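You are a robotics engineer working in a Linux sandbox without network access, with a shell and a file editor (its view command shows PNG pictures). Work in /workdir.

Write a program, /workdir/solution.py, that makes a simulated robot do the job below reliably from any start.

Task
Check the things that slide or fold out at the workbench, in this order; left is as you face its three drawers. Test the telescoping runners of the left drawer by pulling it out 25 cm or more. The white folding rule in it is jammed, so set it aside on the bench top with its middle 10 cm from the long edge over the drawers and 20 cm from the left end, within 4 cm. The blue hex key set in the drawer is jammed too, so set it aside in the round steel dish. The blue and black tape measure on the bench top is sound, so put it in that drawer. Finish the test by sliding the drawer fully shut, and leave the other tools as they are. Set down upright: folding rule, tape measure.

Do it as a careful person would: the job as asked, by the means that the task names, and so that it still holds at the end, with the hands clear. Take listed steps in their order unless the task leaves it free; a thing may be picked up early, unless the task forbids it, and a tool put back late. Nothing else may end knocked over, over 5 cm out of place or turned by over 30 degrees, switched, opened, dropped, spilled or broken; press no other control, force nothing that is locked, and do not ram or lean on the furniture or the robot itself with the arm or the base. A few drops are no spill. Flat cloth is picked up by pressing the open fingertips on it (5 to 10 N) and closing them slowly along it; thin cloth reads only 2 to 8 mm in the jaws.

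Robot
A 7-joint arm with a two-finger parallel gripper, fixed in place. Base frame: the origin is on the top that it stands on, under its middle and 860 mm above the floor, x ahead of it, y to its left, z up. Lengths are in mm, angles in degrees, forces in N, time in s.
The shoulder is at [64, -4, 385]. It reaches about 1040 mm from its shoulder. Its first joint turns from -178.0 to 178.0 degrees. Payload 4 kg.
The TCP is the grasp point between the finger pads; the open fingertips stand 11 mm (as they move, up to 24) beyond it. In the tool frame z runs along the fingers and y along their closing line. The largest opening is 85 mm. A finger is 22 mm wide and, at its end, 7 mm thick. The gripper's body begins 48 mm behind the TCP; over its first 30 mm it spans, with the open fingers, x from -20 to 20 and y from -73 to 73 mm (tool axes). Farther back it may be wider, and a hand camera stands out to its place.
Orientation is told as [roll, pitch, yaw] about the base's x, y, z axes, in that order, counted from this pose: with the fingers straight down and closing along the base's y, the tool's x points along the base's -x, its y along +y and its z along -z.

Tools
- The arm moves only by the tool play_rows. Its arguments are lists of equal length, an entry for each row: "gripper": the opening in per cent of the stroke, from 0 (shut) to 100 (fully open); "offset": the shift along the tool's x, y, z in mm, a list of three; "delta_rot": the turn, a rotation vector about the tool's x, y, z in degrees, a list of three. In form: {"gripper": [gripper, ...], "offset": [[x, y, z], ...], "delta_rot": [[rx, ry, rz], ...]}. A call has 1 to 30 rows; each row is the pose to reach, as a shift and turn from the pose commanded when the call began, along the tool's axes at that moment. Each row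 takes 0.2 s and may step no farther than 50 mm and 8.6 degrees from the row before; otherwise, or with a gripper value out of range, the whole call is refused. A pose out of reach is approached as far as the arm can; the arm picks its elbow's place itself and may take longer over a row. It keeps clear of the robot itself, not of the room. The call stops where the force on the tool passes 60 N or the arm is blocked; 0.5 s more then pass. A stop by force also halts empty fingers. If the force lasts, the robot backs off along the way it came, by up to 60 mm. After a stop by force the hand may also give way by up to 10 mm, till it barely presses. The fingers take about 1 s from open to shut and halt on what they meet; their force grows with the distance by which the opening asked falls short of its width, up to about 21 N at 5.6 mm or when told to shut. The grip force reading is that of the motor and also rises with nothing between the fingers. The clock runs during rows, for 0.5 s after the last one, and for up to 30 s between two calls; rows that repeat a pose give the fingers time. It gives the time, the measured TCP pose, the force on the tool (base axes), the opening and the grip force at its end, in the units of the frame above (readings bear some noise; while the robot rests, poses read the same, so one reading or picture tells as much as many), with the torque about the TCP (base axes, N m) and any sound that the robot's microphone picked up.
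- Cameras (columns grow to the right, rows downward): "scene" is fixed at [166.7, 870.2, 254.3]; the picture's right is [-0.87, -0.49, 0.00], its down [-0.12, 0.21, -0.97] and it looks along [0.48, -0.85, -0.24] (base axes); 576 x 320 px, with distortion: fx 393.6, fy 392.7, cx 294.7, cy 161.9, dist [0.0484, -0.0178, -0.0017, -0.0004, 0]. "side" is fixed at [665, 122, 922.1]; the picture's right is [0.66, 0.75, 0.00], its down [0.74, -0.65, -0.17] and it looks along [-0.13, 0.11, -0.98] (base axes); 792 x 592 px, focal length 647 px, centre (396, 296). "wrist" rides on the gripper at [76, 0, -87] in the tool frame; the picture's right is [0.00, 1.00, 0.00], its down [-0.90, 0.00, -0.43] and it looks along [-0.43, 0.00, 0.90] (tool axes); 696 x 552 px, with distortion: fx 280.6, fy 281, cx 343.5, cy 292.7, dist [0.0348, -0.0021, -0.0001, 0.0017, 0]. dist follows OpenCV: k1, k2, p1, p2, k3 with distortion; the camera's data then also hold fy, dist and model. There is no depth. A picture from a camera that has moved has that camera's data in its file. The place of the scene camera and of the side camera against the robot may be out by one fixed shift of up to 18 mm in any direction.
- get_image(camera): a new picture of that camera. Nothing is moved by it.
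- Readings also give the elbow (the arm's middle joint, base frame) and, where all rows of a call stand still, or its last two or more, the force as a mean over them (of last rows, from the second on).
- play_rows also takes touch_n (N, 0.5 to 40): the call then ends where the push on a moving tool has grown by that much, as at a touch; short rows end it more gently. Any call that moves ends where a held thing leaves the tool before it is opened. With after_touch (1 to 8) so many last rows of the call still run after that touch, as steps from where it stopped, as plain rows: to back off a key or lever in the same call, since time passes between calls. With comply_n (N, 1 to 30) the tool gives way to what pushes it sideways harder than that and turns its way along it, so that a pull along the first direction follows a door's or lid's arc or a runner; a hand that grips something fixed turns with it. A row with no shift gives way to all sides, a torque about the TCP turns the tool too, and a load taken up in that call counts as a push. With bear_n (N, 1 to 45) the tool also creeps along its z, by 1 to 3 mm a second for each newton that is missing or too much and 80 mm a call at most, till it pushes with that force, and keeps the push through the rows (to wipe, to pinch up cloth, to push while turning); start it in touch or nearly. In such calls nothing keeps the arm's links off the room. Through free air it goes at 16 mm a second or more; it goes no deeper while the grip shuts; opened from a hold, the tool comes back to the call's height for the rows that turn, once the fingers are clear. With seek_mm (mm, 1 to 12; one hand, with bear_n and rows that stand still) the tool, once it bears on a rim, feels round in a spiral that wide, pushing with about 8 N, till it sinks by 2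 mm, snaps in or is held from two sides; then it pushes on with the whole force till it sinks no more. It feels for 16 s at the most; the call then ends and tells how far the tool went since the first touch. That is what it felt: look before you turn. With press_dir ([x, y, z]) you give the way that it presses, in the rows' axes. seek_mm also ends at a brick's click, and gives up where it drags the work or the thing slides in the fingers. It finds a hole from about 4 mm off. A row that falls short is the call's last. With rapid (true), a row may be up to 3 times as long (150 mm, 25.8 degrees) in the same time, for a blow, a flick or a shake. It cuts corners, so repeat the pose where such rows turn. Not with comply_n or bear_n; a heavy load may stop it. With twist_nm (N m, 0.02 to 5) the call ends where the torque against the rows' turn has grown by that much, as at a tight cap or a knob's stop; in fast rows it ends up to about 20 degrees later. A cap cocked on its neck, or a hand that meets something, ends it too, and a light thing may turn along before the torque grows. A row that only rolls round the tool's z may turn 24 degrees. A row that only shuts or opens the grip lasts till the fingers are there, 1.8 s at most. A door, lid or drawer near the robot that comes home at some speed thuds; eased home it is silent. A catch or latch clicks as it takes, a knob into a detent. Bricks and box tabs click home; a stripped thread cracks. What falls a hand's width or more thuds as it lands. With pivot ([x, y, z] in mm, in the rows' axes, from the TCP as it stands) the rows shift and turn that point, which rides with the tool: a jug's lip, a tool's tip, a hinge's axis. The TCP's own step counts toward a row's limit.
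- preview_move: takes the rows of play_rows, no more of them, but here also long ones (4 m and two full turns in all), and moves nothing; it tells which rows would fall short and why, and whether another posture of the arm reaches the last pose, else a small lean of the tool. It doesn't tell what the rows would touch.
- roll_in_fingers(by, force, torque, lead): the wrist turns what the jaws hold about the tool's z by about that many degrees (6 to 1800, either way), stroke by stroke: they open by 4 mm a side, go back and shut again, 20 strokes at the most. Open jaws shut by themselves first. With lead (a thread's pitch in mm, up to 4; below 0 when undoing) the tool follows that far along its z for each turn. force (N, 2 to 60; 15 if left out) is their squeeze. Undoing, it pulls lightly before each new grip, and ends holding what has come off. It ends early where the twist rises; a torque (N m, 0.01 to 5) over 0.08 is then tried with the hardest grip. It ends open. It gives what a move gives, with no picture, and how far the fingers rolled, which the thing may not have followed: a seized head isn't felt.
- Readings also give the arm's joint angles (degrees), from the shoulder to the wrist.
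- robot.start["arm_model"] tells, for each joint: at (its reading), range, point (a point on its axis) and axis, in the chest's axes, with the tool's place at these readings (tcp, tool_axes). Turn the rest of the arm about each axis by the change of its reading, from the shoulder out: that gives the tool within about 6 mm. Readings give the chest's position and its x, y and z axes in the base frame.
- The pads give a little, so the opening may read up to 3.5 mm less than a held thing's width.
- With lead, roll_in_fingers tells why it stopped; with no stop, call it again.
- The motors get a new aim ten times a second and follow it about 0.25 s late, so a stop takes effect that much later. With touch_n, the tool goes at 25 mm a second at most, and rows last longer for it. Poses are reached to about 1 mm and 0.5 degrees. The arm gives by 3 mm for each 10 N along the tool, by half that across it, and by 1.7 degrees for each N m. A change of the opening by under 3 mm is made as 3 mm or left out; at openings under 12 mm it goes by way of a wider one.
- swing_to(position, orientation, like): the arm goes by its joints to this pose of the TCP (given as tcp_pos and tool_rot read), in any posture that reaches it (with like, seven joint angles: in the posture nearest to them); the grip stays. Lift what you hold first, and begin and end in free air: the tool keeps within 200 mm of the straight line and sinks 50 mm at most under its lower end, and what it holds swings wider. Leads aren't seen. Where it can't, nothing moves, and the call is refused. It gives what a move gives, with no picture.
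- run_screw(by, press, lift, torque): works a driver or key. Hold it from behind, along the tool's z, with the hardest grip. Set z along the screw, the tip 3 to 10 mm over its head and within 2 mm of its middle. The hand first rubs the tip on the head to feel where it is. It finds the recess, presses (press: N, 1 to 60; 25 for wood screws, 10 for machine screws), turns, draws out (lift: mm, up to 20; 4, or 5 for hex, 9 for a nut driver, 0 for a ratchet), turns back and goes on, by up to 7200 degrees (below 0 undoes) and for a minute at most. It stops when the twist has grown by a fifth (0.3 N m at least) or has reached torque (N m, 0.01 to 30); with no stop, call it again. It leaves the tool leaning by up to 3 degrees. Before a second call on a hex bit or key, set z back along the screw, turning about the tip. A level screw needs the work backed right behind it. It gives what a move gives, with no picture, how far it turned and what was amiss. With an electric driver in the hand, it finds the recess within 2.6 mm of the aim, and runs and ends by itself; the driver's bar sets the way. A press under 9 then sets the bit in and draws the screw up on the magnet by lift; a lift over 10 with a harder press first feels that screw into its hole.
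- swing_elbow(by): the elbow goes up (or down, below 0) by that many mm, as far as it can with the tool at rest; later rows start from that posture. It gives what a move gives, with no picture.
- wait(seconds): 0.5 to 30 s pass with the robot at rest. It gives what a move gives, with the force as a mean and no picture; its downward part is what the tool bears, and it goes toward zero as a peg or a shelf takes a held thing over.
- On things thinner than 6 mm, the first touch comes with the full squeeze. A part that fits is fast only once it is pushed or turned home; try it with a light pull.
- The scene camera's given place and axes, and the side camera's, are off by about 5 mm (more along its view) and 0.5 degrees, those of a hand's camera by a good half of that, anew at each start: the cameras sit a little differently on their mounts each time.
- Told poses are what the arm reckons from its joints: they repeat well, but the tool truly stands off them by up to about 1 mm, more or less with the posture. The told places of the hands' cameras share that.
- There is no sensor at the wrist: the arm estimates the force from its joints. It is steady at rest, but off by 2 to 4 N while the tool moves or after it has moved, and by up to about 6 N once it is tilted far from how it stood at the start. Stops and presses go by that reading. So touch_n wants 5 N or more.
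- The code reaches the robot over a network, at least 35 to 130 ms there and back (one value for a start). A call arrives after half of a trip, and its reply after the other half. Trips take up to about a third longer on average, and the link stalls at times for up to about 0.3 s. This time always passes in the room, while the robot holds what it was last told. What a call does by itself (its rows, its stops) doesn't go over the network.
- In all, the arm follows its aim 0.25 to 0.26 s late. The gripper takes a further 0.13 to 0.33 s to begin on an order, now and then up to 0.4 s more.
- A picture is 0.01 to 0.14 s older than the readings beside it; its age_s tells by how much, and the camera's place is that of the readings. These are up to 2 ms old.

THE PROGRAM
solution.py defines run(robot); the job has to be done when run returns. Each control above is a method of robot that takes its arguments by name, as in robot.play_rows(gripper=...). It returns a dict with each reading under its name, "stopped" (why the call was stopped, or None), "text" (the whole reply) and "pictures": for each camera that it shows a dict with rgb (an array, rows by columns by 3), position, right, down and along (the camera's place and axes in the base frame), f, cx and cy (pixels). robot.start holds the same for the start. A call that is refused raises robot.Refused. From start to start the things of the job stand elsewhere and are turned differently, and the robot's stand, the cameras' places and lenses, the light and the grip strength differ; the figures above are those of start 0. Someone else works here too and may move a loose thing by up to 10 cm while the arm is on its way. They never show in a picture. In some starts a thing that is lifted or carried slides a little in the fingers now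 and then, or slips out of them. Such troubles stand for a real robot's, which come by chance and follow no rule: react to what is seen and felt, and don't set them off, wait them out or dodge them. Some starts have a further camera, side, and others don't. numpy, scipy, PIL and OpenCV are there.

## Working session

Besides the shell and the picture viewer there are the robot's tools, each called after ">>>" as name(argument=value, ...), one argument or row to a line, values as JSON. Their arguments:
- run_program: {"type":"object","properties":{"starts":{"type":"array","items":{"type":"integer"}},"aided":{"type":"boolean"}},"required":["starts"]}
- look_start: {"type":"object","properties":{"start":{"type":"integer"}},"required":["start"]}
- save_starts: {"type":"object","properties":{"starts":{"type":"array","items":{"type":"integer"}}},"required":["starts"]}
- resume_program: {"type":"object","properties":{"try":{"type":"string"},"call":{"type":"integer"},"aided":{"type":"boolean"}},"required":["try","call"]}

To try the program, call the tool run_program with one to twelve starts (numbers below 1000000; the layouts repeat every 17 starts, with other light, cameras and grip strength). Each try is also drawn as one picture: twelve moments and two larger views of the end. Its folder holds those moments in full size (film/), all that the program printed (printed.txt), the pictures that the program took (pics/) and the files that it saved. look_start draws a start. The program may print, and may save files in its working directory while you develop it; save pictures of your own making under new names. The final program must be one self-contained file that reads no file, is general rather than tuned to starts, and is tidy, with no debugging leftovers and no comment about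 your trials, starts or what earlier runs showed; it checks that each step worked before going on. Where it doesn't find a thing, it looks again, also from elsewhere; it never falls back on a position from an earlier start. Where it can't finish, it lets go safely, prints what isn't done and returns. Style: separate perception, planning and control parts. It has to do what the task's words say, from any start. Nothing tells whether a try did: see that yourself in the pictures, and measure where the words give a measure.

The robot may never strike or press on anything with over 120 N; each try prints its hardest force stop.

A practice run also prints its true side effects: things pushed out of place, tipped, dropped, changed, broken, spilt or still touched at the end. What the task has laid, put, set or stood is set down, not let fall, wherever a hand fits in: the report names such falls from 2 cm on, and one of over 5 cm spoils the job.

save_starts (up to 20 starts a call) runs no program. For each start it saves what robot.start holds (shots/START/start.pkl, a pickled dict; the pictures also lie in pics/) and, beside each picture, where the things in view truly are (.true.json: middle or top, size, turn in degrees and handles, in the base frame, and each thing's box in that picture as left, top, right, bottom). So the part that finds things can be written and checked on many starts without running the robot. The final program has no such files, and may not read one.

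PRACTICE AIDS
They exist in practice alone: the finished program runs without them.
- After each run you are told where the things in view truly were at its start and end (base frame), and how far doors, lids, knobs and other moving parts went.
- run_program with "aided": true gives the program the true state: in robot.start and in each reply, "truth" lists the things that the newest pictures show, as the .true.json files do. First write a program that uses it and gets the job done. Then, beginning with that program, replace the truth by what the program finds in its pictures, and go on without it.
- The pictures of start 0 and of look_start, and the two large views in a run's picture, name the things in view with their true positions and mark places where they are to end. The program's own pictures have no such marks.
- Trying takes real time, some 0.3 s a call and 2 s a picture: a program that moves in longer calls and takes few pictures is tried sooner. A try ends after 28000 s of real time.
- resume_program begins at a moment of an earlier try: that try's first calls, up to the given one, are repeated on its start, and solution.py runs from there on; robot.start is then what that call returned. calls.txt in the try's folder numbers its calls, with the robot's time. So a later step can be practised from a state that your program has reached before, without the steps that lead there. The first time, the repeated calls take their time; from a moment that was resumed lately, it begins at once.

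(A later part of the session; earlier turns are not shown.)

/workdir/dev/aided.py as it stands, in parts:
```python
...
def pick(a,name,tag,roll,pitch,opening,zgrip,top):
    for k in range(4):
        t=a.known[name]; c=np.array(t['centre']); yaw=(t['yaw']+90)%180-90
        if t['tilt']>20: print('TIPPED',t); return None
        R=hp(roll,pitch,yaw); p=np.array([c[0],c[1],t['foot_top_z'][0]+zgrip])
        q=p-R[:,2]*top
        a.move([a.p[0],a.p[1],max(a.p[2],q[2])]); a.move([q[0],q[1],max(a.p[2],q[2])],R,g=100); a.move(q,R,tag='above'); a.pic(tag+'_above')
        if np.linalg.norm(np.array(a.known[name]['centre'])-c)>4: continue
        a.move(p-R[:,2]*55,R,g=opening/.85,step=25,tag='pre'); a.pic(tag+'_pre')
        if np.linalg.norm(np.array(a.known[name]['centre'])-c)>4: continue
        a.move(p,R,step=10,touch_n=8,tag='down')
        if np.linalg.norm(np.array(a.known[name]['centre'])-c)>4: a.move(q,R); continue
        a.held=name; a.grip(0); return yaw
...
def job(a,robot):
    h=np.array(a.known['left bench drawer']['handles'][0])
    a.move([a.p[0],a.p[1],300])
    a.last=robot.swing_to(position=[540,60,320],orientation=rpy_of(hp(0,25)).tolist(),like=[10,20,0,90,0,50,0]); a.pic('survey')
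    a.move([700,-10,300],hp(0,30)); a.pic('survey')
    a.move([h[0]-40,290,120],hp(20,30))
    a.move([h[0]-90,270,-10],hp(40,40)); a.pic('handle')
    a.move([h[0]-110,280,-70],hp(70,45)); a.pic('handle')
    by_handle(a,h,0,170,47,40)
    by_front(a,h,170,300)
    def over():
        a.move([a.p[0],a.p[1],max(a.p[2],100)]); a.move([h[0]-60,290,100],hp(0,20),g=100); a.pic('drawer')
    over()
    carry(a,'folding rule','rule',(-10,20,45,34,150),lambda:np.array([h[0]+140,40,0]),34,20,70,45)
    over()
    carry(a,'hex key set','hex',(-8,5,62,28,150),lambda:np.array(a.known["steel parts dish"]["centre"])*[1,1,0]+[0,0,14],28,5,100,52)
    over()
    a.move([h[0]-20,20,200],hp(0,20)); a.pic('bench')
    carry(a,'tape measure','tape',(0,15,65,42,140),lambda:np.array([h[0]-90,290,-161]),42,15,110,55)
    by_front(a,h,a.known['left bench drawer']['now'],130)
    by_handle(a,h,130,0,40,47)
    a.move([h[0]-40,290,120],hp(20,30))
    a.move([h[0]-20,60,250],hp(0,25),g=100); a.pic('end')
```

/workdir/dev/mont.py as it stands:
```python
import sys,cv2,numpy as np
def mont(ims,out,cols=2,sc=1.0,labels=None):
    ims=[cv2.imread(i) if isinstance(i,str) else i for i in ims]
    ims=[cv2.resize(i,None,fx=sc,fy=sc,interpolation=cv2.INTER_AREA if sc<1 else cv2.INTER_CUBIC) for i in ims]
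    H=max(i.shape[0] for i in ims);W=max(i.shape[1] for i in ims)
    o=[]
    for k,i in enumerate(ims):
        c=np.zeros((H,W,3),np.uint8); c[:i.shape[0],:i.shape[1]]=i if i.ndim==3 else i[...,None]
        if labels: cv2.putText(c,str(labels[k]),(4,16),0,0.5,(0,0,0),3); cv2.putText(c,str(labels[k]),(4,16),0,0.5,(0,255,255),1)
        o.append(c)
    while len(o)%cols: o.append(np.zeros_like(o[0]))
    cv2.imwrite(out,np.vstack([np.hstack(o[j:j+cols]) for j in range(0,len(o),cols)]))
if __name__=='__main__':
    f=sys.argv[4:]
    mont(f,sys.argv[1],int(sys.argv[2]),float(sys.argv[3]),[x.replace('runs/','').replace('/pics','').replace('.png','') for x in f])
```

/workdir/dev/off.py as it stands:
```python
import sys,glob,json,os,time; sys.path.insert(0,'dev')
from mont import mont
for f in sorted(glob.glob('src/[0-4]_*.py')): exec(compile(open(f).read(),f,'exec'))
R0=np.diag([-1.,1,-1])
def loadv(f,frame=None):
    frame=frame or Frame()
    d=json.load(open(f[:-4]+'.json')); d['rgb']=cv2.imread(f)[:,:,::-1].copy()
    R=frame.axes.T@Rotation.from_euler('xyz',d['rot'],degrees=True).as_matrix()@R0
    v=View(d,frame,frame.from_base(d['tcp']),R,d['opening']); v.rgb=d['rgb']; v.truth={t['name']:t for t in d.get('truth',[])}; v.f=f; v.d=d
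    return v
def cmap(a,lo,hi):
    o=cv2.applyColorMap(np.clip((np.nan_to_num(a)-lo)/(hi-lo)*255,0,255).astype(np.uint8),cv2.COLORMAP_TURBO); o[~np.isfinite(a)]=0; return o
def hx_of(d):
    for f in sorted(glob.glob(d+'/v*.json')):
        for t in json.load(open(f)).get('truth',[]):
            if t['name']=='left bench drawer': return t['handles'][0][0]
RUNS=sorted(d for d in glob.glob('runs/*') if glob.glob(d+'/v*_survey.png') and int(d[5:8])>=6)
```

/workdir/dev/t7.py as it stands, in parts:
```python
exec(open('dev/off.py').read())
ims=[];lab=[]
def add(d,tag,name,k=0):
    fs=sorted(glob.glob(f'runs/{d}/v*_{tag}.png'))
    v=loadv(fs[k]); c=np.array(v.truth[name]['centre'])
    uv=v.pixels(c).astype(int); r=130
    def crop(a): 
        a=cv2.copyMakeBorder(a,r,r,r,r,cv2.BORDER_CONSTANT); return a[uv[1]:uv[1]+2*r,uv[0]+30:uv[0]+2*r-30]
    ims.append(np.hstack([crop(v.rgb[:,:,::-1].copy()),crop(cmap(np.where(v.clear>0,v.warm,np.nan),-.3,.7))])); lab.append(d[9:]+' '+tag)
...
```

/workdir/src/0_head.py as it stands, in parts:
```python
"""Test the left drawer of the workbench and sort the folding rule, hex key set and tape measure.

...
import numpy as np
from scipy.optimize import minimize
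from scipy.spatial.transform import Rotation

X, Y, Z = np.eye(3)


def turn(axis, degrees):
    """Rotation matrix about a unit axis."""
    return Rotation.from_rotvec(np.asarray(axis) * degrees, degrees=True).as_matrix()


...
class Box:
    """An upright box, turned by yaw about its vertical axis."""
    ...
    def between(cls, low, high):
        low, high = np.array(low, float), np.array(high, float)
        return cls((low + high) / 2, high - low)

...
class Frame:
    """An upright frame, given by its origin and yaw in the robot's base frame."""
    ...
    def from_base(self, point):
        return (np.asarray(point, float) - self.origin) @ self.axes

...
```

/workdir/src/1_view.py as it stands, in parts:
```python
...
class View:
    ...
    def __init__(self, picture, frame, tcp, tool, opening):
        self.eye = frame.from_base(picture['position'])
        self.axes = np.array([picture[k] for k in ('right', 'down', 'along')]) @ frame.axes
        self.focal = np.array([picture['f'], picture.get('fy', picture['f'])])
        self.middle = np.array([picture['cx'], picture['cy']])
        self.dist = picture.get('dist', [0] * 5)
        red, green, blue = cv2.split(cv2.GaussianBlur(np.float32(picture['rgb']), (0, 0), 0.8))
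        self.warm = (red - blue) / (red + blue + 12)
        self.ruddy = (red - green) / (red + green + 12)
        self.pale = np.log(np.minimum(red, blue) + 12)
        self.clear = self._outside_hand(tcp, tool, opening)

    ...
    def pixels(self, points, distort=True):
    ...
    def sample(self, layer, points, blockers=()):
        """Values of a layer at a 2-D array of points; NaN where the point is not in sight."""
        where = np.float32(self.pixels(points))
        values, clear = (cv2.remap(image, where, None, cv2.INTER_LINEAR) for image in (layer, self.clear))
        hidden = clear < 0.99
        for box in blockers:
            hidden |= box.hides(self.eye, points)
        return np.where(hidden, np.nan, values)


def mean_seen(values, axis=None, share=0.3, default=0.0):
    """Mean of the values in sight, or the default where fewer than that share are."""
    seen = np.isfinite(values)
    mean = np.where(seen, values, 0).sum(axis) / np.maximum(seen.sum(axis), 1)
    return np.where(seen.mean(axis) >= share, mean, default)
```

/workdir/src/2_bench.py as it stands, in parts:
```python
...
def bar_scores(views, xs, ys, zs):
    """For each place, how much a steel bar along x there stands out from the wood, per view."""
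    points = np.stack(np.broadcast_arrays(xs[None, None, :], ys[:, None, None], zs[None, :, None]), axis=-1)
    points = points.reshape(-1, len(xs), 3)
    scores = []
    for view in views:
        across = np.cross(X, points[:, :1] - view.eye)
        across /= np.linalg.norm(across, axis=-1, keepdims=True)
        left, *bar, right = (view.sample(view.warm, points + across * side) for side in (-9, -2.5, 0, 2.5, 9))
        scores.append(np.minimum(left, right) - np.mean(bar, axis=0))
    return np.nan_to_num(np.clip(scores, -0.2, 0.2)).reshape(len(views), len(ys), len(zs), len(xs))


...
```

View /workdir/view/a.png

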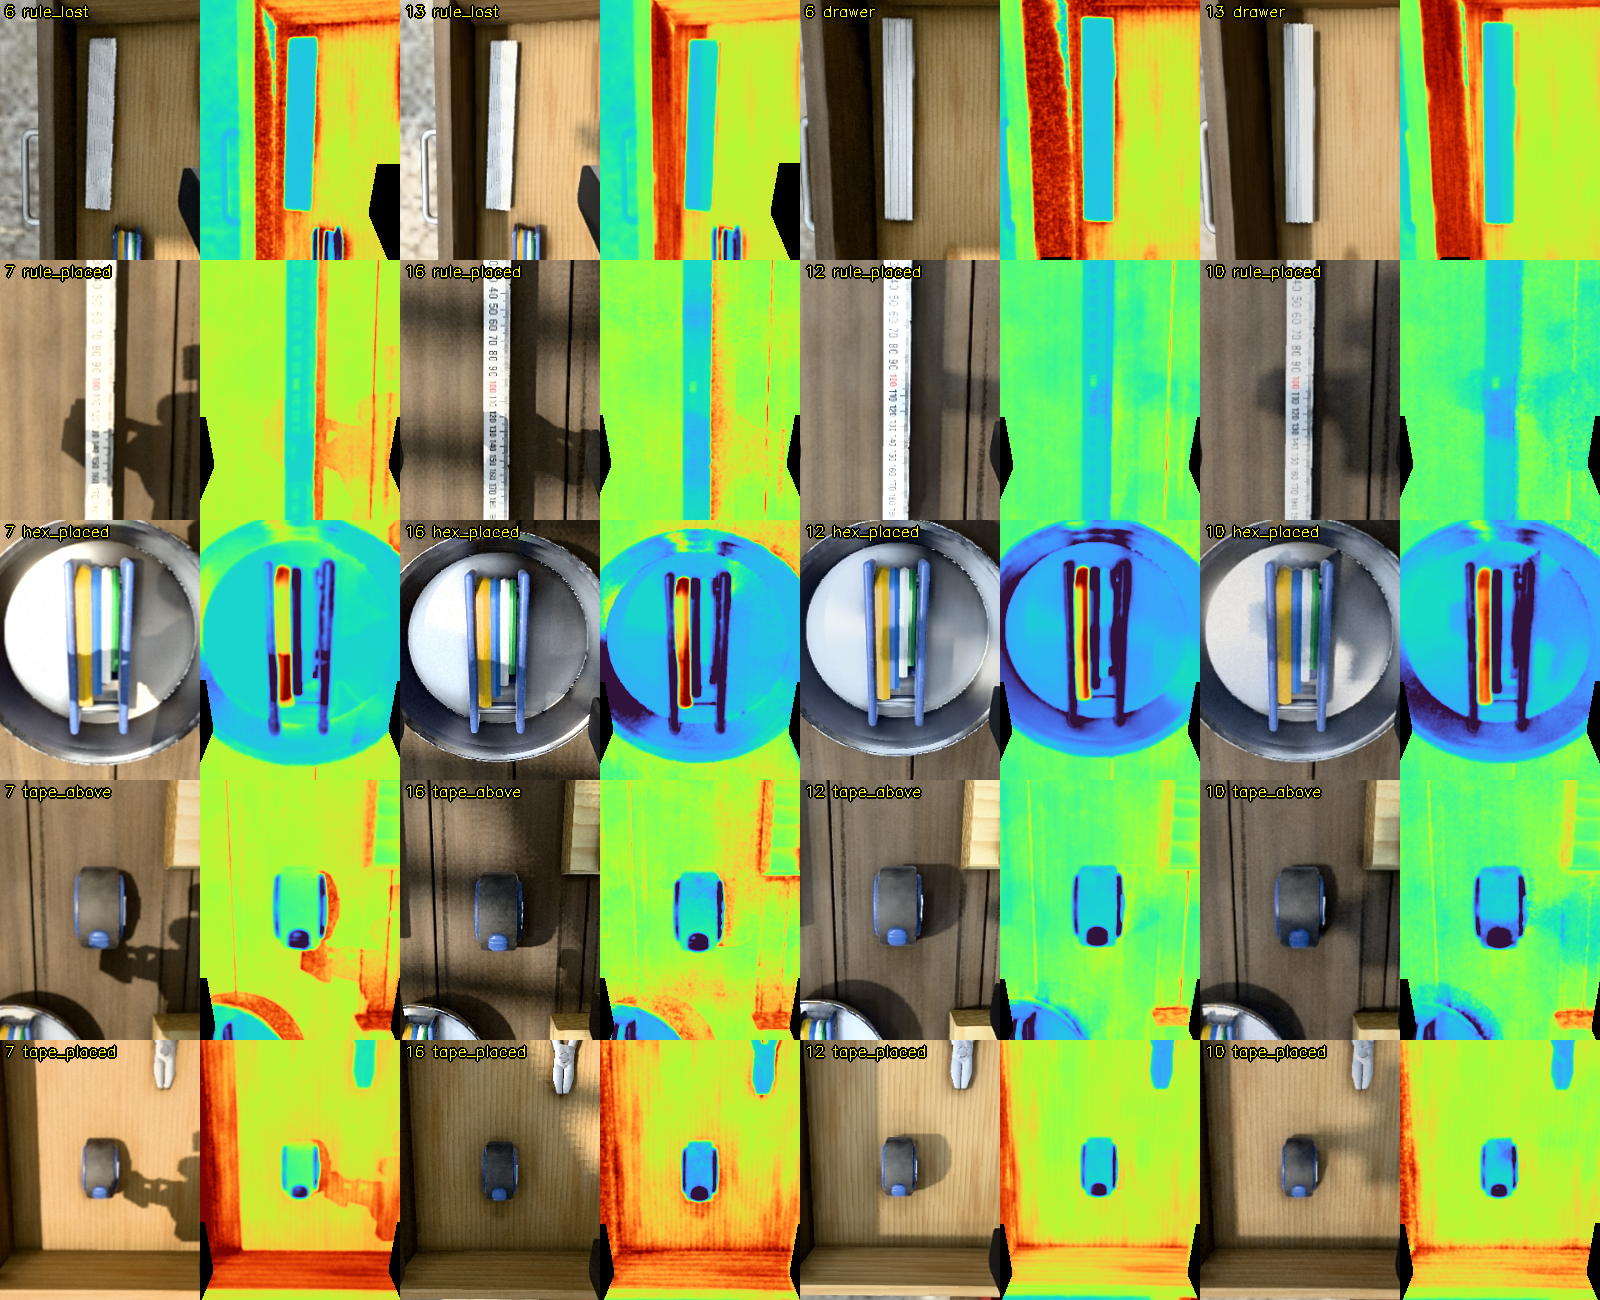

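```bash
cd /workdir; python3 - <<'EOF'
import re
s=open('src/1_view.py').read()
s=s.replace("""        self.pale = np.log(np.minimum(red, blue) + 12)
""","""        self.cool = -self.warm
        self.white = 0.15 * np.log(np.minimum(red, blue) + 12) - self.warm
""")
open('src/1_view.py','w').write(s)
s=open('src/2_bench.py').read()
s=s.replace("np.clip(scores, -0.2, 0.2)","np.clip(scores, -0.3, 0.3)")
open('src/2_bench.py','w').write(s)
s=open('src/0_head.py').read()
s=s.replace("from scipy.optimize import minimize\n","")
s=s.replace("X, Y, Z = np.eye(3)\n","""X, Y, Z = np.eye(3)

RULE, KEYS, TAPE, DISH = 'folding rule', 'hex key set', 'tape measure', 'steel dish'
HANDLE_LENGTH = 120
""")
open('src/0_head.py','w').write(s)
EOF
cat > src/3_things.py <<'EOF'

@dataclass
class Shape:
    """One way that a thing can lie, with the outline by which it is recognised.

    rim has four sides of points, each with: x, y, outward normal x, y, upper and lower height.
    """
    name: str
    upright: bool
    size: np.ndarray
    rim: np.ndarray
    layer: str
    contrast: float
    yaw_step: float


def bar_shape(name, upright, size, layer, contrast, rounding=0.0, end_share=0.6):
    """A shape with flat flanks whose ends are rounded by the given radius in side view."""
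    length, width, height = size
    along = np.linspace(-1, 1, 12) * (length / 2 - 5)
    drop = rounding - np.sqrt(rounding ** 2 - np.maximum(np.abs(along) - length / 2 + rounding, 0) ** 2)
    across = np.repeat([-1, 1], 6) * end_share * width / 2
    sides = [(along, side * width / 2, 0, side, height - drop, drop) for side in (1, -1)]
    sides += [(side * length / 2, across, side, 0, height - rounding, rounding) for side in (1, -1)]
    rim = np.array([np.stack(np.broadcast_arrays(*side), axis=-1) for side in sides])
    return Shape(name, upright, np.array(size, float), rim, layer, contrast, 900 / length)


def round_shape(name, upright, size, layer, contrast):
    angles = np.linspace(0, 2 * np.pi, 48, endpoint=False).reshape(4, 12)
    cos, sin, radius = np.cos(angles), np.sin(angles), (size[0] + size[1]) / 4
    rim = np.stack(np.broadcast_arrays(radius * cos, radius * sin, cos, sin, size[2], size[2] / 4), axis=-1)
    return Shape(name, upright, np.array(size, float), rim, layer, contrast, 180)


SHAPES = [bar_shape(RULE, True, (235, 17, 34), 'white', 0.18),
          bar_shape(RULE, False, (235, 34, 17), 'white', 0.18),
          bar_shape(KEYS, True, (105, 36, 28), 'cool', 0.25, rounding=14, end_share=0.86),
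          bar_shape(KEYS, False, (105, 28, 36), 'cool', 0.25, end_share=0.3),
          bar_shape(TAPE, True, (72, 34, 67), 'cool', 0.12, rounding=30),
          round_shape(TAPE, False, (72, 67, 32), 'cool', 0.12),
          round_shape(DISH, True, (150, 150, 42), 'cool', 0.12)]


@dataclass
class Surface:
    """A level area that things stand on, and the furniture that may hide parts of it."""
    low: np.ndarray
    high: np.ndarray
    z: float
    blockers: tuple = ()

    def grid(self, step, lift=0.0):
        xs, ys = (np.arange(a, b + 1e-6, step) for a, b in zip(self.low, self.high))
        return np.stack(np.broadcast_arrays(xs[:, None], ys[None, :], self.z + lift), axis=-1)

    def holds(self, point):
        return np.all((self.low <= point[:2]) & (point[:2] <= self.high))

    def around(self, point, radius):
        return replace(self, low=np.maximum(self.low, point[:2] - radius),
                       high=np.minimum(self.high, point[:2] + radius))


@dataclass
class Thing:
    shape: Shape
    foot: np.ndarray
    yaw: float
    score: float = 1.0

    @property
    def box(self):
        return Box(self.foot + Z * self.shape.size[2] / 2, self.shape.size, self.yaw)


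def outline_scores(view, shape, surface, poses, gap):
    """How clearly the shape's outline shows at each pose (x, y, yaw): 1 at best, 0 for no edge."""
    x, y, nx, ny, upper, lower = shape.rim.reshape(-1, 6).T
    spin = np.exp(1j * np.radians(poses[:, 2:]))
    rim, normal = poses[:, :1] + 1j * poses[:, 1:2] + spin * (x + 1j * y), spin * (nx + 1j * ny)
    flank_shows = ((complex(*view.eye[:2]) - rim) / normal).real > 0
    inner, outer = (
        view.sample(getattr(view, shape.layer),
                    np.stack(np.broadcast_arrays(at.real, at.imag, surface.z + z), axis=-1), surface.blockers)
        for at, z in ((rim - normal * min(gap, 3), upper), (rim + normal * gap, np.where(flank_shows, lower, upper))))
    sides = mean_seen(np.tanh((inner - outer) / shape.contrast).reshape(len(poses), 4, -1), axis=2, default=0.3)
    return 0.35 * sides[:, :2].sum(axis=1) + 0.15 * sides[:, 2:].sum(axis=1)


def fit_shape(view, shape, surface):
    """The place on the surface where the shape fits the picture best; None if nothing stands out."""
    points = surface.grid(4, lift=shape.size[2] * 0.8)
    if not points.size:
        return None
    layer = getattr(view, shape.layer)
    values = view.sample(cv2.blur(layer, (7, 7)), points, surface.blockers)
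    around = view.sample(cv2.erode(cv2.blur(layer, (5, 5)), np.ones((45, 45))), points)
    spots = points[(values - around > shape.contrast * 0.4) | (shape.name == DISH)][:, :2]
    if not len(spots):
        return None
    poses = [np.c_[spots, np.full(len(spots), yaw)] for yaw in np.arange(-90, 90, shape.yaw_step)]
    scores = np.concatenate([outline_scores(view, shape, surface, p, gap=5) for p in poses])
    poses, fits = np.concatenate(poses), []
    nudges = np.array(list(product((0, -1, 1, -2, 2), repeat=3))) * [1, 1, shape.yaw_step % 180 / 6]
    for _ in range(3):
        pose = poses[np.argmax(scores)]
        scores[np.linalg.norm(poses[:, :2] - pose[:2], axis=1) < 25] = -1
        for step, gap in ((2.5, 3.5), (1.5, 2.5), (0.7, 2.5), (0.35, 2.5)):
            trial = outline_scores(view, shape, surface, pose + nudges * step, gap)
            pose = pose + nudges[np.argmax(trial)] * step
        fits.append(Thing(shape, np.array([pose[0], pose[1], surface.z]), (pose[2] + 90) % 180 - 90, trial.max()))
    return max(fits, key=lambda thing: thing.score)

EOF
cat > dev/t8.py <<'EOF'
exec(open('dev/off.py').read())
NM={RULE:'folding rule',KEYS:'hex key set',TAPE:'tape measure',DISH:'steel parts dish'}
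def surfaces(v,b):
    bench=Surface(np.array([-700,-330.]),np.array([-10,-10.]),0.)
    out={'bench':bench}
    dr=v.truth.get('left bench drawer')
    if dr and dr['now']>200:
        h=b.from_base(dr['handles'][0])
        bl=(Box.between([-1400,-700,-45],[0,0,0]),Box.between(h+[-215,-57,-60],h+[215,-39,55]))
        out['drawer']=Surface(np.array([h[0]-200,-20]),np.array([h[0]+200,h[1]-60]),-161.,bl)
    return out
if __name__=='__main__':
  name={'rule':RULE,'hex':KEYS,'tape':TAPE,'dish':DISH}[sys.argv[1]]
  for tag in sys.argv[2:]:
    rows=[]
    for d in RUNS:
        hx=hx_of(d); b=Frame(np.array([hx+340,140,0.]),0)
        for f in sorted(glob.glob(d+f'/v*_{tag}.png'))[:1]:
            v=loadv(f,b); t=v.truth.get(NM[name])
            if not t: continue
            c=b.from_base(t['centre']); S=surfaces(v,b); s=S.get('drawer') if c[2]<-60 else S['bench']
            if s is None: continue
            if name==KEYS and c[2]>0: s=replace(s,z=t['foot_top_z'][0]).around(c,40)
            t0=time.time(); fits=[fit_shape(v,sh,s) for sh in SHAPES if sh.name==name]; dt=time.time()-t0
            best=max(fits,key=lambda x:x.score)
            rows.append([*(best.foot-c)[:2],(best.yaw-t['yaw']+90)%180-90,fits[0].score,fits[-1].score,dt])
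    r=np.array(rows); np.set_printoptions(linewidth=200,suppress=True)
    print(tag)
    for n,col,k in zip('dx dy dyaw s_up s_flat'.split(),r.T,(0,0,0,2,2)): print('  ',n,' '.join(f'{x:5.{k}f}' if k else f'{x:5.1f}' for x in col))
    print('   t',r[:,5].mean().round(1))
EOF
python3 dev/t8.py rule drawer rule_above rule_pre rule_placed end
```

```text
drawer
   dx   1.3   0.3   1.1   2.2   0.8   2.5   3.7  -2.3  -2.3  -0.3   6.3   4.0   0.7
   dy   2.3   0.7   4.2   0.8   1.0   1.7   1.0   0.3   1.3   0.8   2.5   2.0   3.2
   dyaw   0.3   0.3  -0.2  -0.2   0.1  -0.1   0.3  -0.1   0.1   0.4  -0.1   0.1   0.2
   s_up  0.99  1.00  0.99  0.96  0.99  0.99  0.97  1.00  0.98  0.99  1.00  0.94  0.99
   s_flat  0.64  0.66  0.62  0.60  0.63  0.61  0.55  0.65  0.61  0.55  0.63  0.75  0.51
   t 17.1
rule_above
   dx   1.5   0.8   0.3   1.1   0.7   3.3   3.3  -2.1  -2.8  -1.7   4.3   1.7  -0.7
   dy   2.2   0.7   3.2   0.8   1.2   3.2   1.3   2.2   1.3   0.0   2.2   1.2   2.3
   dyaw   0.5   0.3  -0.1  -0.2   0.1  -0.1   0.5   0.1   0.3  -1.1   0.1   0.1   0.4
   s_up  0.99  1.00  0.99  0.97  1.00  0.99  0.98  0.99  0.99  0.97  1.00  0.94  0.99
   s_flat  0.49  0.57  0.54  0.59  0.57  0.52  0.54  0.55  0.55  0.52  0.52  0.72  0.55
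   t 14.2
rule_pre
   dx   3.7  -2.8   4.7   3.7   2.9   0.0   2.5  -4.9  -2.6   2.1   6.5   6.1   3.0
   dy   1.2   0.7   2.7   1.7   0.0   3.2   1.7   3.2   2.0  -0.7   1.3   1.7   2.7
   dyaw   0.5   0.4   0.1   0.1   0.5  -0.3   0.5  -0.3   0.3   0.4   0.1   0.1   0.3
   s_up  0.89  0.89  0.89  0.88  0.89  0.89  0.89  0.89  0.89  0.89  0.89  0.88  0.89
   s_flat  0.56  0.57  0.58  0.68  0.56  0.59  0.60  0.65  0.61  0.56  0.60  0.78  0.58
   t 5.9
rule_placed
   dx   2.8  -2.5   1.5   0.8   1.5 -85.5  62.7  -4.3   0.5   3.5   1.3
   dy   0.9   1.0   1.3   0.3  -0.3 -195.3 -197.1   1.2  -0.9   0.7   1.2
   dyaw   0.1   0.5  -0.8  -0.5   0.1   1.4  -3.6  -0.3  -0.4  -0.3  -0.3
   s_up  0.86  0.87  0.84  0.81  0.88  0.83  0.88  0.83  0.87  0.87  0.86
   s_flat  0.65  0.65  0.65  0.64  0.73  0.69  0.75  0.63  0.65  0.65  0.65
   t 2.4
end
   dx   2.7  -0.7   1.2   0.8   2.2   0.8  -3.2  -3.7   0.2   4.2   1.2
   dy   1.5   2.0   2.0   0.3  -0.3   2.3   2.0   2.3  -0.3   0.2   1.3
   dyaw   0.1   0.5  -0.5  -0.5   0.3  -0.5  -0.8  -0.1  -0.5  -0.5  -0.3
   s_up  0.93  0.95  0.89  0.88  0.97  0.89  0.94  0.85  0.93  0.90  0.93
   s_flat  0.47  0.50  0.45  0.46  0.62  0.49  0.54  0.49  0.47  0.57  0.47
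   t 5.2
```

```bash
cd /workdir; python3 - <<'EOF'
s=open('src/3_things.py').read()
s=s.replace("""    rim has four sides of points, each with: x, y, outward normal x, y, upper and lower height.
""","""    rim has four sides of points, each with: x, y, outward normal x, y, upper and lower height.
    cues names the colour measures in which it stands out from wood, and by about how much.
""")
s=s.replace("""    layer: str
    contrast: float
""","""    cues: dict
""")
s=s.replace("size, layer, contrast","size, cues").replace("rim, layer, contrast","rim, cues")
s=s.replace("'white', 0.18","{'white': 0.18, 'cool': 0.04}").replace("'cool', 0.25","{'cool': 0.25}").replace("'cool', 0.12","{'cool': 0.12}")
s=s.replace("""    def grid(self, step, lift=0.0):
        xs, ys = (np.arange(a, b + 1e-6, step) for a, b in zip(self.low, self.high))
""","""    def grid(self, step, lift=0.0, margin=0.0):
        xs, ys = (np.arange(a - margin, b + margin + 1e-6, step) for a, b in zip(self.low, self.high))
""")
i=s.index("def outline_scores")
s=s[:i]+'''class OutlineMatcher:
    """Fits one shape to a view, which is first redrawn as seen from straight above."""

    def __init__(self, view, shape, surface):
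        self.shape, self.surface = shape, surface
        self.eye, self.eye_height = complex(*view.eye[:2]), view.eye[2] - surface.z
        self.level = 0.8 * shape.size[2]
        points = surface.grid(1, self.level, margin=shape.size[0] / 2 + 50)
        self.corner = complex(*points[0, 0, :2])
        cues = np.dstack([getattr(view, name) / scale for name, scale in shape.cues.items()])
        self.map = view.sample(cues, points, surface.blockers)

    def _cues(self, places, height):
        seen = self.eye + (places - self.eye) * (self.eye_height - self.level) / (self.eye_height - height)
        seen -= self.corner
        values = cv2.remap(self.map, np.float32(seen.imag), np.float32(seen.real), cv2.INTER_LINEAR,
                           borderValue=(np.nan,) * 4)
        return values.reshape(*places.shape, -1)

    def scores(self, poses, gap, every=1):
        """How clearly the outline shows at each pose (x, y, yaw): 1 at best, 0 for no edge."""
        x, y, nx, ny, upper, lower = self.shape.rim[:, every // 2::every].reshape(-1, 6).T
        spin = np.exp(1j * np.radians(poses[:, 2:]))
        rim, normal = poses[:, :1] + 1j * poses[:, 1:2] + spin * (x + 1j * y), spin * (nx + 1j * ny)
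        flank_shows = ((self.eye - rim) * normal.conj()).real > 0
        inner = self._cues(rim - normal * min(gap, 3), upper)
        outer = self._cues(rim + normal * gap, np.where(flank_shows, lower, upper))
        edges = np.tanh((inner - outer).min(axis=-1)).reshape(len(poses), 4, -1)
        return mean_seen(edges, axis=2, default=0.3) @ [0.35, 0.35, 0.15, 0.15]

    def best(self):
        """The place on the surface where the shape fits best."""
        spots = self.surface.grid(4)[..., :2].reshape(-1, 2)
        poses = [np.c_[spots, np.full(len(spots), yaw)] for yaw in np.arange(-90, 90, self.shape.yaw_step)]
        scores = np.concatenate([self.scores(p, gap=5, every=4) for p in poses])
        poses, fits = np.concatenate(poses), []
        nudges = np.array(list(product((0, -1, 1, -2, 2), repeat=3))) * [1, 1, self.shape.yaw_step % 180 / 6]
        for _ in range(4):
            pose = poses[np.argmax(scores)]
            scores[np.linalg.norm(poses[:, :2] - pose[:2], axis=1) < 25] = -1
            for step, gap in ((2.5, 3.5), (1.5, 2.5), (0.7, 2.5), (0.35, 2.5)):
                trial = self.scores(pose + nudges * step, gap)
                pose = pose + nudges[np.argmax(trial)] * step
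            foot = np.array([pose[0], pose[1], self.surface.z])
            fits.append(Thing(self.shape, foot, (pose[2] + 90) % 180 - 90, trial.max()))
        return max(fits, key=lambda thing: thing.score)

'''
open('src/3_things.py','w').write(s)
s=open('src/1_view.py').read()
s=s.replace("""        return np.where(hidden, np.nan, values)
""","""        values[hidden] = np.nan
        return values
""")
open('src/1_view.py','w').write(s)
s=open('dev/t8.py').read()
s=s.replace("fit_shape(v,sh,s)","OutlineMatcher(v,sh,s).best()")
open('dev/t8.py','w').write(s)
EOF
python3 dev/t8.py rule drawer rule_placed end & python3 dev/t8.py hex drawer hex_above hex_pre hex_placed bench > /tmp/h.txt; wait; cat /tmp/h.txt; python3 dev/t8.py tape survey bench tape_above tape_pre tape_placed & python3 dev/t8.py dish survey bench hex_placed end > /tmp/h.txt; wait; cat /tmp/h.txt
```

```text
drawer
   dx   1.4   0.3   1.1   2.2   1.2   3.2   3.3  -2.3  -2.7  -0.3   6.3   4.0   0.7
   dy   2.3   0.7   4.2   1.2   1.2   1.7   1.0   0.3   1.3   0.7   2.5   2.3   3.2
   dyaw   0.1   0.3   0.0   0.0   0.1  -0.3   0.3  -0.1   0.1   0.3   0.1   0.1   0.3
   s_up  0.99  1.00  0.99  0.96  0.99  0.99  0.97  1.00  0.98  0.99  1.00  0.93  0.99
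   s_flat  0.63  0.65  0.34  0.32  0.62  0.61  0.55  0.64  0.38  0.25  0.46  0.79  0.57
   t 1.7
rule_placed
   dx -106.6 -123.1 -128.7 -106.0   1.8 -106.0 -115.9 -109.0   0.5   3.5   0.8
   dy -199.8 -192.8 -189.0 -204.1  -0.2 -196.7 -193.1 -209.0  -0.9   0.7   1.3
   dyaw   1.1  -2.2  -8.6   3.1   0.1   2.2  -0.3   8.7  -0.4  -0.3  -0.5
   s_up  0.69  0.79  0.62  0.80  0.88  0.82  0.81  0.74  0.87  0.87  0.86
   s_flat  0.56  0.63  0.54  0.57  0.47  0.57  0.72  0.56  0.46  0.40  0.63
   t 3.0
end
   dx 103.7  -0.7   1.2 -299.1   2.2   0.8  -3.2 -301.3   0.2   4.2   1.3
   dy -196.7   2.3   1.7 -47.8  -0.3   2.3   2.0 -50.0  -0.2   0.2   1.2
   dyaw  -0.6   0.5  -0.5  -1.3   0.1  -0.5  -0.5   1.0  -0.3  -0.5  -0.3
   s_up  0.73  0.95  0.87  0.66  0.97  0.89  0.93  0.68  0.93  0.90  0.93
   s_flat  0.51  0.52  0.43  0.51  0.51  0.51  0.54  0.46  0.58  0.56  0.57
   t 2.5
drawer
   dx  -2.4  -0.2  -6.2  -1.3  -2.6   1.3   2.0  -2.0  -4.9  -3.8   4.8  -1.7  -2.3
   dy   1.3  -1.3   4.8   1.0  -1.0   2.7  -0.7   2.0   1.2   0.3   1.8   1.8   1.5
   dyaw   1.2   0.7   0.8   0.2   1.9  -0.3  -0.3   1.4  -0.2   2.2   0.9  -0.3   1.2
   s_up  0.93  0.91  0.84  0.86  0.89  0.94  0.91  0.98  0.92  0.84  0.88  0.85  0.87
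   s_flat  0.35  0.43  0.38  0.40  0.34  0.37  0.32  0.42  0.42  0.51  0.51  0.65  0.40
   t 0.5
hex_above
   dx  -0.5  -2.0   0.9  -0.7  -0.2  -0.2   1.3  -4.6  -5.3  -7.2   2.4   3.5  -0.9
   dy   1.3  -0.2   1.8   0.0  -1.5   2.3   1.2   1.7   1.8  -0.7   0.2   1.0   1.7
   dyaw   0.2   0.4   0.8  -0.3   1.4  -0.7  -0.3   0.2  -0.2   0.7   0.3   0.7   1.2
   s_up  0.94  0.98  0.89  0.92  0.91  0.97  0.96  0.99  0.95  0.80  0.95  0.85  0.90
   s_flat  0.33  0.40  0.40  0.39  0.37  0.39  0.81  0.56  0.51  0.42  0.86  0.49  0.39
   t 0.5
hex_pre
   dx   0.5   1.8   1.4  -0.5  -0.2   2.3   1.3  -6.7  -3.7  -1.9   2.4 -49.4  -0.8
   dy   1.3  -0.2   1.3   0.0  -1.0   2.2   1.0   2.1   1.1  -2.0   0.7 -41.0   1.2
   dyaw   1.7   2.4   1.2   1.2   1.7   1.2   1.2  -0.3   1.2   1.2   1.2  54.8   1.2
   s_up  0.90  0.92  0.88  0.89  0.90  0.92  0.88  0.95  0.90  0.86  0.92  0.47  0.89
   s_flat  0.38  0.45  0.43  0.39  0.42  0.44  0.77  0.41  0.39  0.36  0.84  0.38  0.40
   t 0.5
hex_placed
   dx  -6.8 -30.8  19.7  18.9   6.3   3.7   3.0 -34.2  11.0  17.4  17.2 -36.7 -15.3
   dy  -0.7   0.2   0.3   0.3  -1.2   1.8   0.7   2.5   0.8  -1.8   0.0   1.5   0.3
   dyaw   0.7   1.2  -0.7  -0.7   0.8  -0.7  -0.3  -2.1  -0.7  -0.2  -0.7  -1.4  -1.4
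   s_up  0.61  0.55  0.67  0.60  0.59  0.62  0.65  0.55  0.66  0.55  0.74  0.52  0.57
   s_flat  0.39  0.36  0.38  0.40  0.54  0.38  0.34  0.35  0.26  0.54  0.35  0.37  0.37
   t 0.0
bench
   dx   1.4  39.2  15.1  36.7 -45.3   4.3 -29.5  -0.3  14.6  42.8  28.7  45.8  42.1
   dy  -0.3 -46.8   2.2  -6.2  39.5   3.2   0.0   2.3   2.2 -40.0   1.3 -38.2 -41.0
   dyaw   0.2  52.0  -0.2  -0.9  25.1  -0.7  -0.4  -0.7   0.3  65.0   0.7  64.0  54.9
   s_up  0.62  0.43  0.57  0.43  0.45  0.57  0.52  0.65  0.57  0.50  0.53  0.50  0.51
   s_flat  0.51  0.53  0.48  0.49  0.52  0.46  0.50  0.50  0.48  0.56  0.40  0.55  0.52
   t 0.0
survey
   dx   1.2   0.8  -1.3   0.3   0.2  -0.3   3.7  -2.3  -3.0  -3.9   4.2   3.0   0.1
   dy   2.0   3.8   2.7   1.7  -0.5   3.8   2.0   3.8   4.3  -1.3   1.7  -0.5   0.8
   dyaw   2.4   7.9   3.3   1.8   8.6   6.5   5.5  10.3   6.7   4.1   2.1   7.9   5.8
   s_up  0.82  0.72  0.82  0.82  0.82  0.81  0.80  0.82  0.79  0.78  0.91  0.67  0.77
   s_flat  0.59  0.65  0.68  0.59  0.68  0.63  0.62  0.68  0.65  0.74  0.75  0.61  0.73
   t 0.3
bench
   dx   2.0   0.3  -0.6   1.2   1.3   1.2   3.7 -203.1 -127.1  -0.7   3.7 -120.3   0.1
   dy   2.0   3.8   2.0   3.2   0.7   4.8   3.5  86.3  82.7  -1.3   2.0  81.3   1.2
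   dyaw   2.0  -1.6   0.4  -1.0  -2.8   5.1  -1.8  -3.2  -0.1   1.0  -0.3  -1.0   2.1
   s_up  0.87  0.82  0.83  0.90  0.90  0.80  0.79  0.68  0.77  0.87  0.93  0.74  0.85
   s_flat  0.72  0.68  0.68  0.73  0.83  0.63  0.62  0.67  0.63  0.84  0.72  0.64  0.79
   t 0.3
tape_above
   dx   3.1 -129.2 -185.7   3.1 -156.6 -122.7 -126.4 -136.1 -125.4 -153.3 -135.8 -127.9 -128.6
   dy   0.8  56.3  77.3   1.2  70.7  77.3  55.2  72.2  70.7  71.8  72.8  62.2  61.8
   dyaw   0.6 -90.0  -1.8  -0.8  -1.1   8.2 -90.0  -2.2 -36.6   0.9  -5.2 -90.0 -90.0
   s_up  0.73  0.73  0.62  0.78  0.92  0.66  0.64  0.82  0.72  0.84  0.85  0.73  0.72
   s_flat  0.64  0.75  0.55  0.62  0.75  0.64  0.69  0.74  0.70  0.75  0.72  0.75  0.76
   t 0.3
tape_pre
   dx   3.8   0.8   3.1   3.8  -6.7   2.2   3.8  -2.4  -0.4   1.7   5.3 -136.2   0.2
   dy   0.7   2.0   1.3   1.2 -14.2   3.2   1.2   2.3   1.7  -1.0  -0.2  38.5   1.7
   dyaw   0.6  -1.8  -0.3  -0.1 -83.5  -3.5  -0.1  -4.2   0.8   2.0  -0.4 -90.0  -0.3
   s_up  0.87  0.77  0.83  0.86  0.73  0.79  0.79  0.82  0.77  0.68  0.91  0.58  0.77
   s_flat  0.62  0.54  0.50  0.50  0.47  0.67  0.69  0.65  0.47  0.50  0.54  0.61  0.38
   t 0.3
tape_placed
   dx   3.5   2.7   1.7   3.7   3.6   4.5   5.0   0.9  -0.2  -0.4   6.8   5.5   0.7
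   dy   1.3   0.3   2.7   1.7  -0.5   2.2   0.7   2.0   1.8  -0.3   0.7   0.7   2.0
   dyaw   0.3  -1.1  -0.2   0.3   0.0  -0.8   0.3  -1.0  -0.1  -0.4  -0.1   0.3  -0.4
   s_up  0.92  0.67  0.85  0.84  0.66  0.87  0.81  0.94  0.87  0.64  0.90  0.55  0.68
   s_flat  0.48  0.49  0.46  0.51  0.50  0.46  0.47  0.72  0.48  0.54  0.50  0.42  0.48
   t 0.3
survey
   dx   3.2   2.7  -5.7   3.8   2.3   4.3   6.4   1.7  -0.3  -0.3   6.3   2.8   0.5
   dy   0.5   0.8  -4.7   0.2  -1.7   3.3  -0.3   2.7   2.0  -0.5   1.7   1.7   0.5
   dyaw -90.0 -90.0 -90.0 -90.0 -90.0 -90.0 -90.0 -90.0 -90.0 -90.0 -90.0 -90.0 -90.0
   s_up  0.71  0.79  0.56  0.61  0.76  0.69  0.72  0.81  0.72  0.70  0.78  0.53  0.67
   s_flat  0.71  0.79  0.56  0.61  0.76  0.69  0.72  0.81  0.72  0.70  0.78  0.53  0.67
   t 0.1
bench
   dx   1.3   2.3  -1.7   2.7   0.9   4.7   5.2   1.7  -1.4  -3.5   5.2  -1.3  -3.2
   dy  -1.3  -0.2   0.7  -0.2  -1.7   2.3  -1.2   2.3   0.3  -1.3   0.3  -0.2   0.2
   dyaw -90.0 -90.0 -90.0 -90.0 -90.0 -90.0 -90.0 -90.0 -90.0 -90.0 -90.0 -90.0 -90.0
   s_up  0.96  0.95  0.96  0.87  0.96  0.93  0.94  0.91  0.89  0.94  0.96  0.93  0.95
   s_flat  0.96  0.95  0.96  0.87  0.96  0.93  0.94  0.91  0.89  0.94  0.96  0.93  0.95
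   t 0.1
hex_placed
   dx   1.4   1.6   0.3   2.7   1.3   3.3   3.7  -2.0  -1.3   3.0   5.0   1.7  -0.5
   dy  -1.2   0.3   0.7   0.7   0.2   2.3   0.3   2.0   0.3  -1.7  -1.3   0.7   1.2
   dyaw -90.0 -90.0 -90.0 -90.0 -90.0 -90.0 -90.0 -90.0 -90.0 -90.0 -90.0 -90.0 -90.0
   s_up  0.94  0.95  0.91  0.88  0.97  0.86  0.91  0.81  0.87  0.79  0.95  0.78  0.85
   s_flat  0.94  0.95  0.91  0.88  0.97  0.86  0.91  0.81  0.87  0.79  0.95  0.78  0.85
   t 0.1
end
   dx   1.4   2.7  -1.4   1.7   0.6   4.2   5.3   1.7  -0.8  -2.5   4.8   0.5  -2.7
   dy   0.7   0.5   0.8   1.3  -3.2   3.8  -0.2   3.2   1.3  -0.8   2.3  -0.8  -0.2
   dyaw -90.0 -90.0 -90.0 -90.0 -90.0 -90.0 -90.0 -90.0 -90.0 -90.0 -90.0 -90.0 -90.0
   s_up  0.96  0.98  0.98  0.94  0.99  0.95  0.96  0.93  0.95  0.96  0.97  0.96  0.98
   s_flat  0.96  0.98  0.98  0.94  0.99  0.95  0.96  0.93  0.95  0.96  0.97  0.96  0.98
   t 0.1
```

```bash
cd /workdir; cat > dev/t9.py <<'EOF'
exec(open('dev/off.py').read())
ims=[];lab=[]
def add(d,tag,name,sh,k=0,r=55,sc=3):
    fs=sorted(glob.glob(f'runs/{d}/v*_{tag}.png'))
    v=loadv(fs[k]); t=v.truth[name]; c=np.array(t['centre']); 
    foot=np.array([c[0],c[1],t['foot_top_z'][0]])
    uv=v.pixels(c).astype(int)
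    a=cv2.copyMakeBorder(v.rgb[:,:,::-1].copy(),r,r,r,r,cv2.BORDER_CONSTANT)[uv[1]:uv[1]+2*r,uv[0]:uv[0]+2*r]
    sc=330/(2*r); a=cv2.resize(a,None,fx=sc,fy=sc,interpolation=cv2.INTER_CUBIC)
    rim=sh.rim.reshape(-1,6)
    for col,zi in(((0,255,0),4),((0,0,255),5)):
        P=np.c_[rim[:,:2],rim[:,zi]]@turn(Z,t['yaw']).T+foot
        for p in (v.pixels(P)-uv+r+.5)*sc: cv2.circle(a,tuple(p.astype(int)),1,col,-1)
    ims.append(a); lab.append(d[9:]+' '+tag)
for d in('007_start12','007_start13'):
    add(d,'handle','tape measure',SHAPES[4],0,70); add(d,'survey','tape measure',SHAPES[4],0,45); add(d,'tape_above','tape measure',SHAPES[4]); add(d,'tape_pre','tape measure',SHAPES[4],0,110);add(d,'tape_placed','tape measure',SHAPES[4])
    add(d,'drawer','hex key set',SHAPES[2],0,60); add(d,'hex_above','hex key set',SHAPES[2],0,80); add(d,'hex_pre','hex key set',SHAPES[2],0,140); add(d,'hex_placed','hex key set',SHAPES[2],0,140); add(d,'end','hex key set',SHAPES[2],0,70)
mont(ims,'view/a.png',5,1.0,lab)
EOF
python3 dev/t9.py
```

```text
(no output)
```

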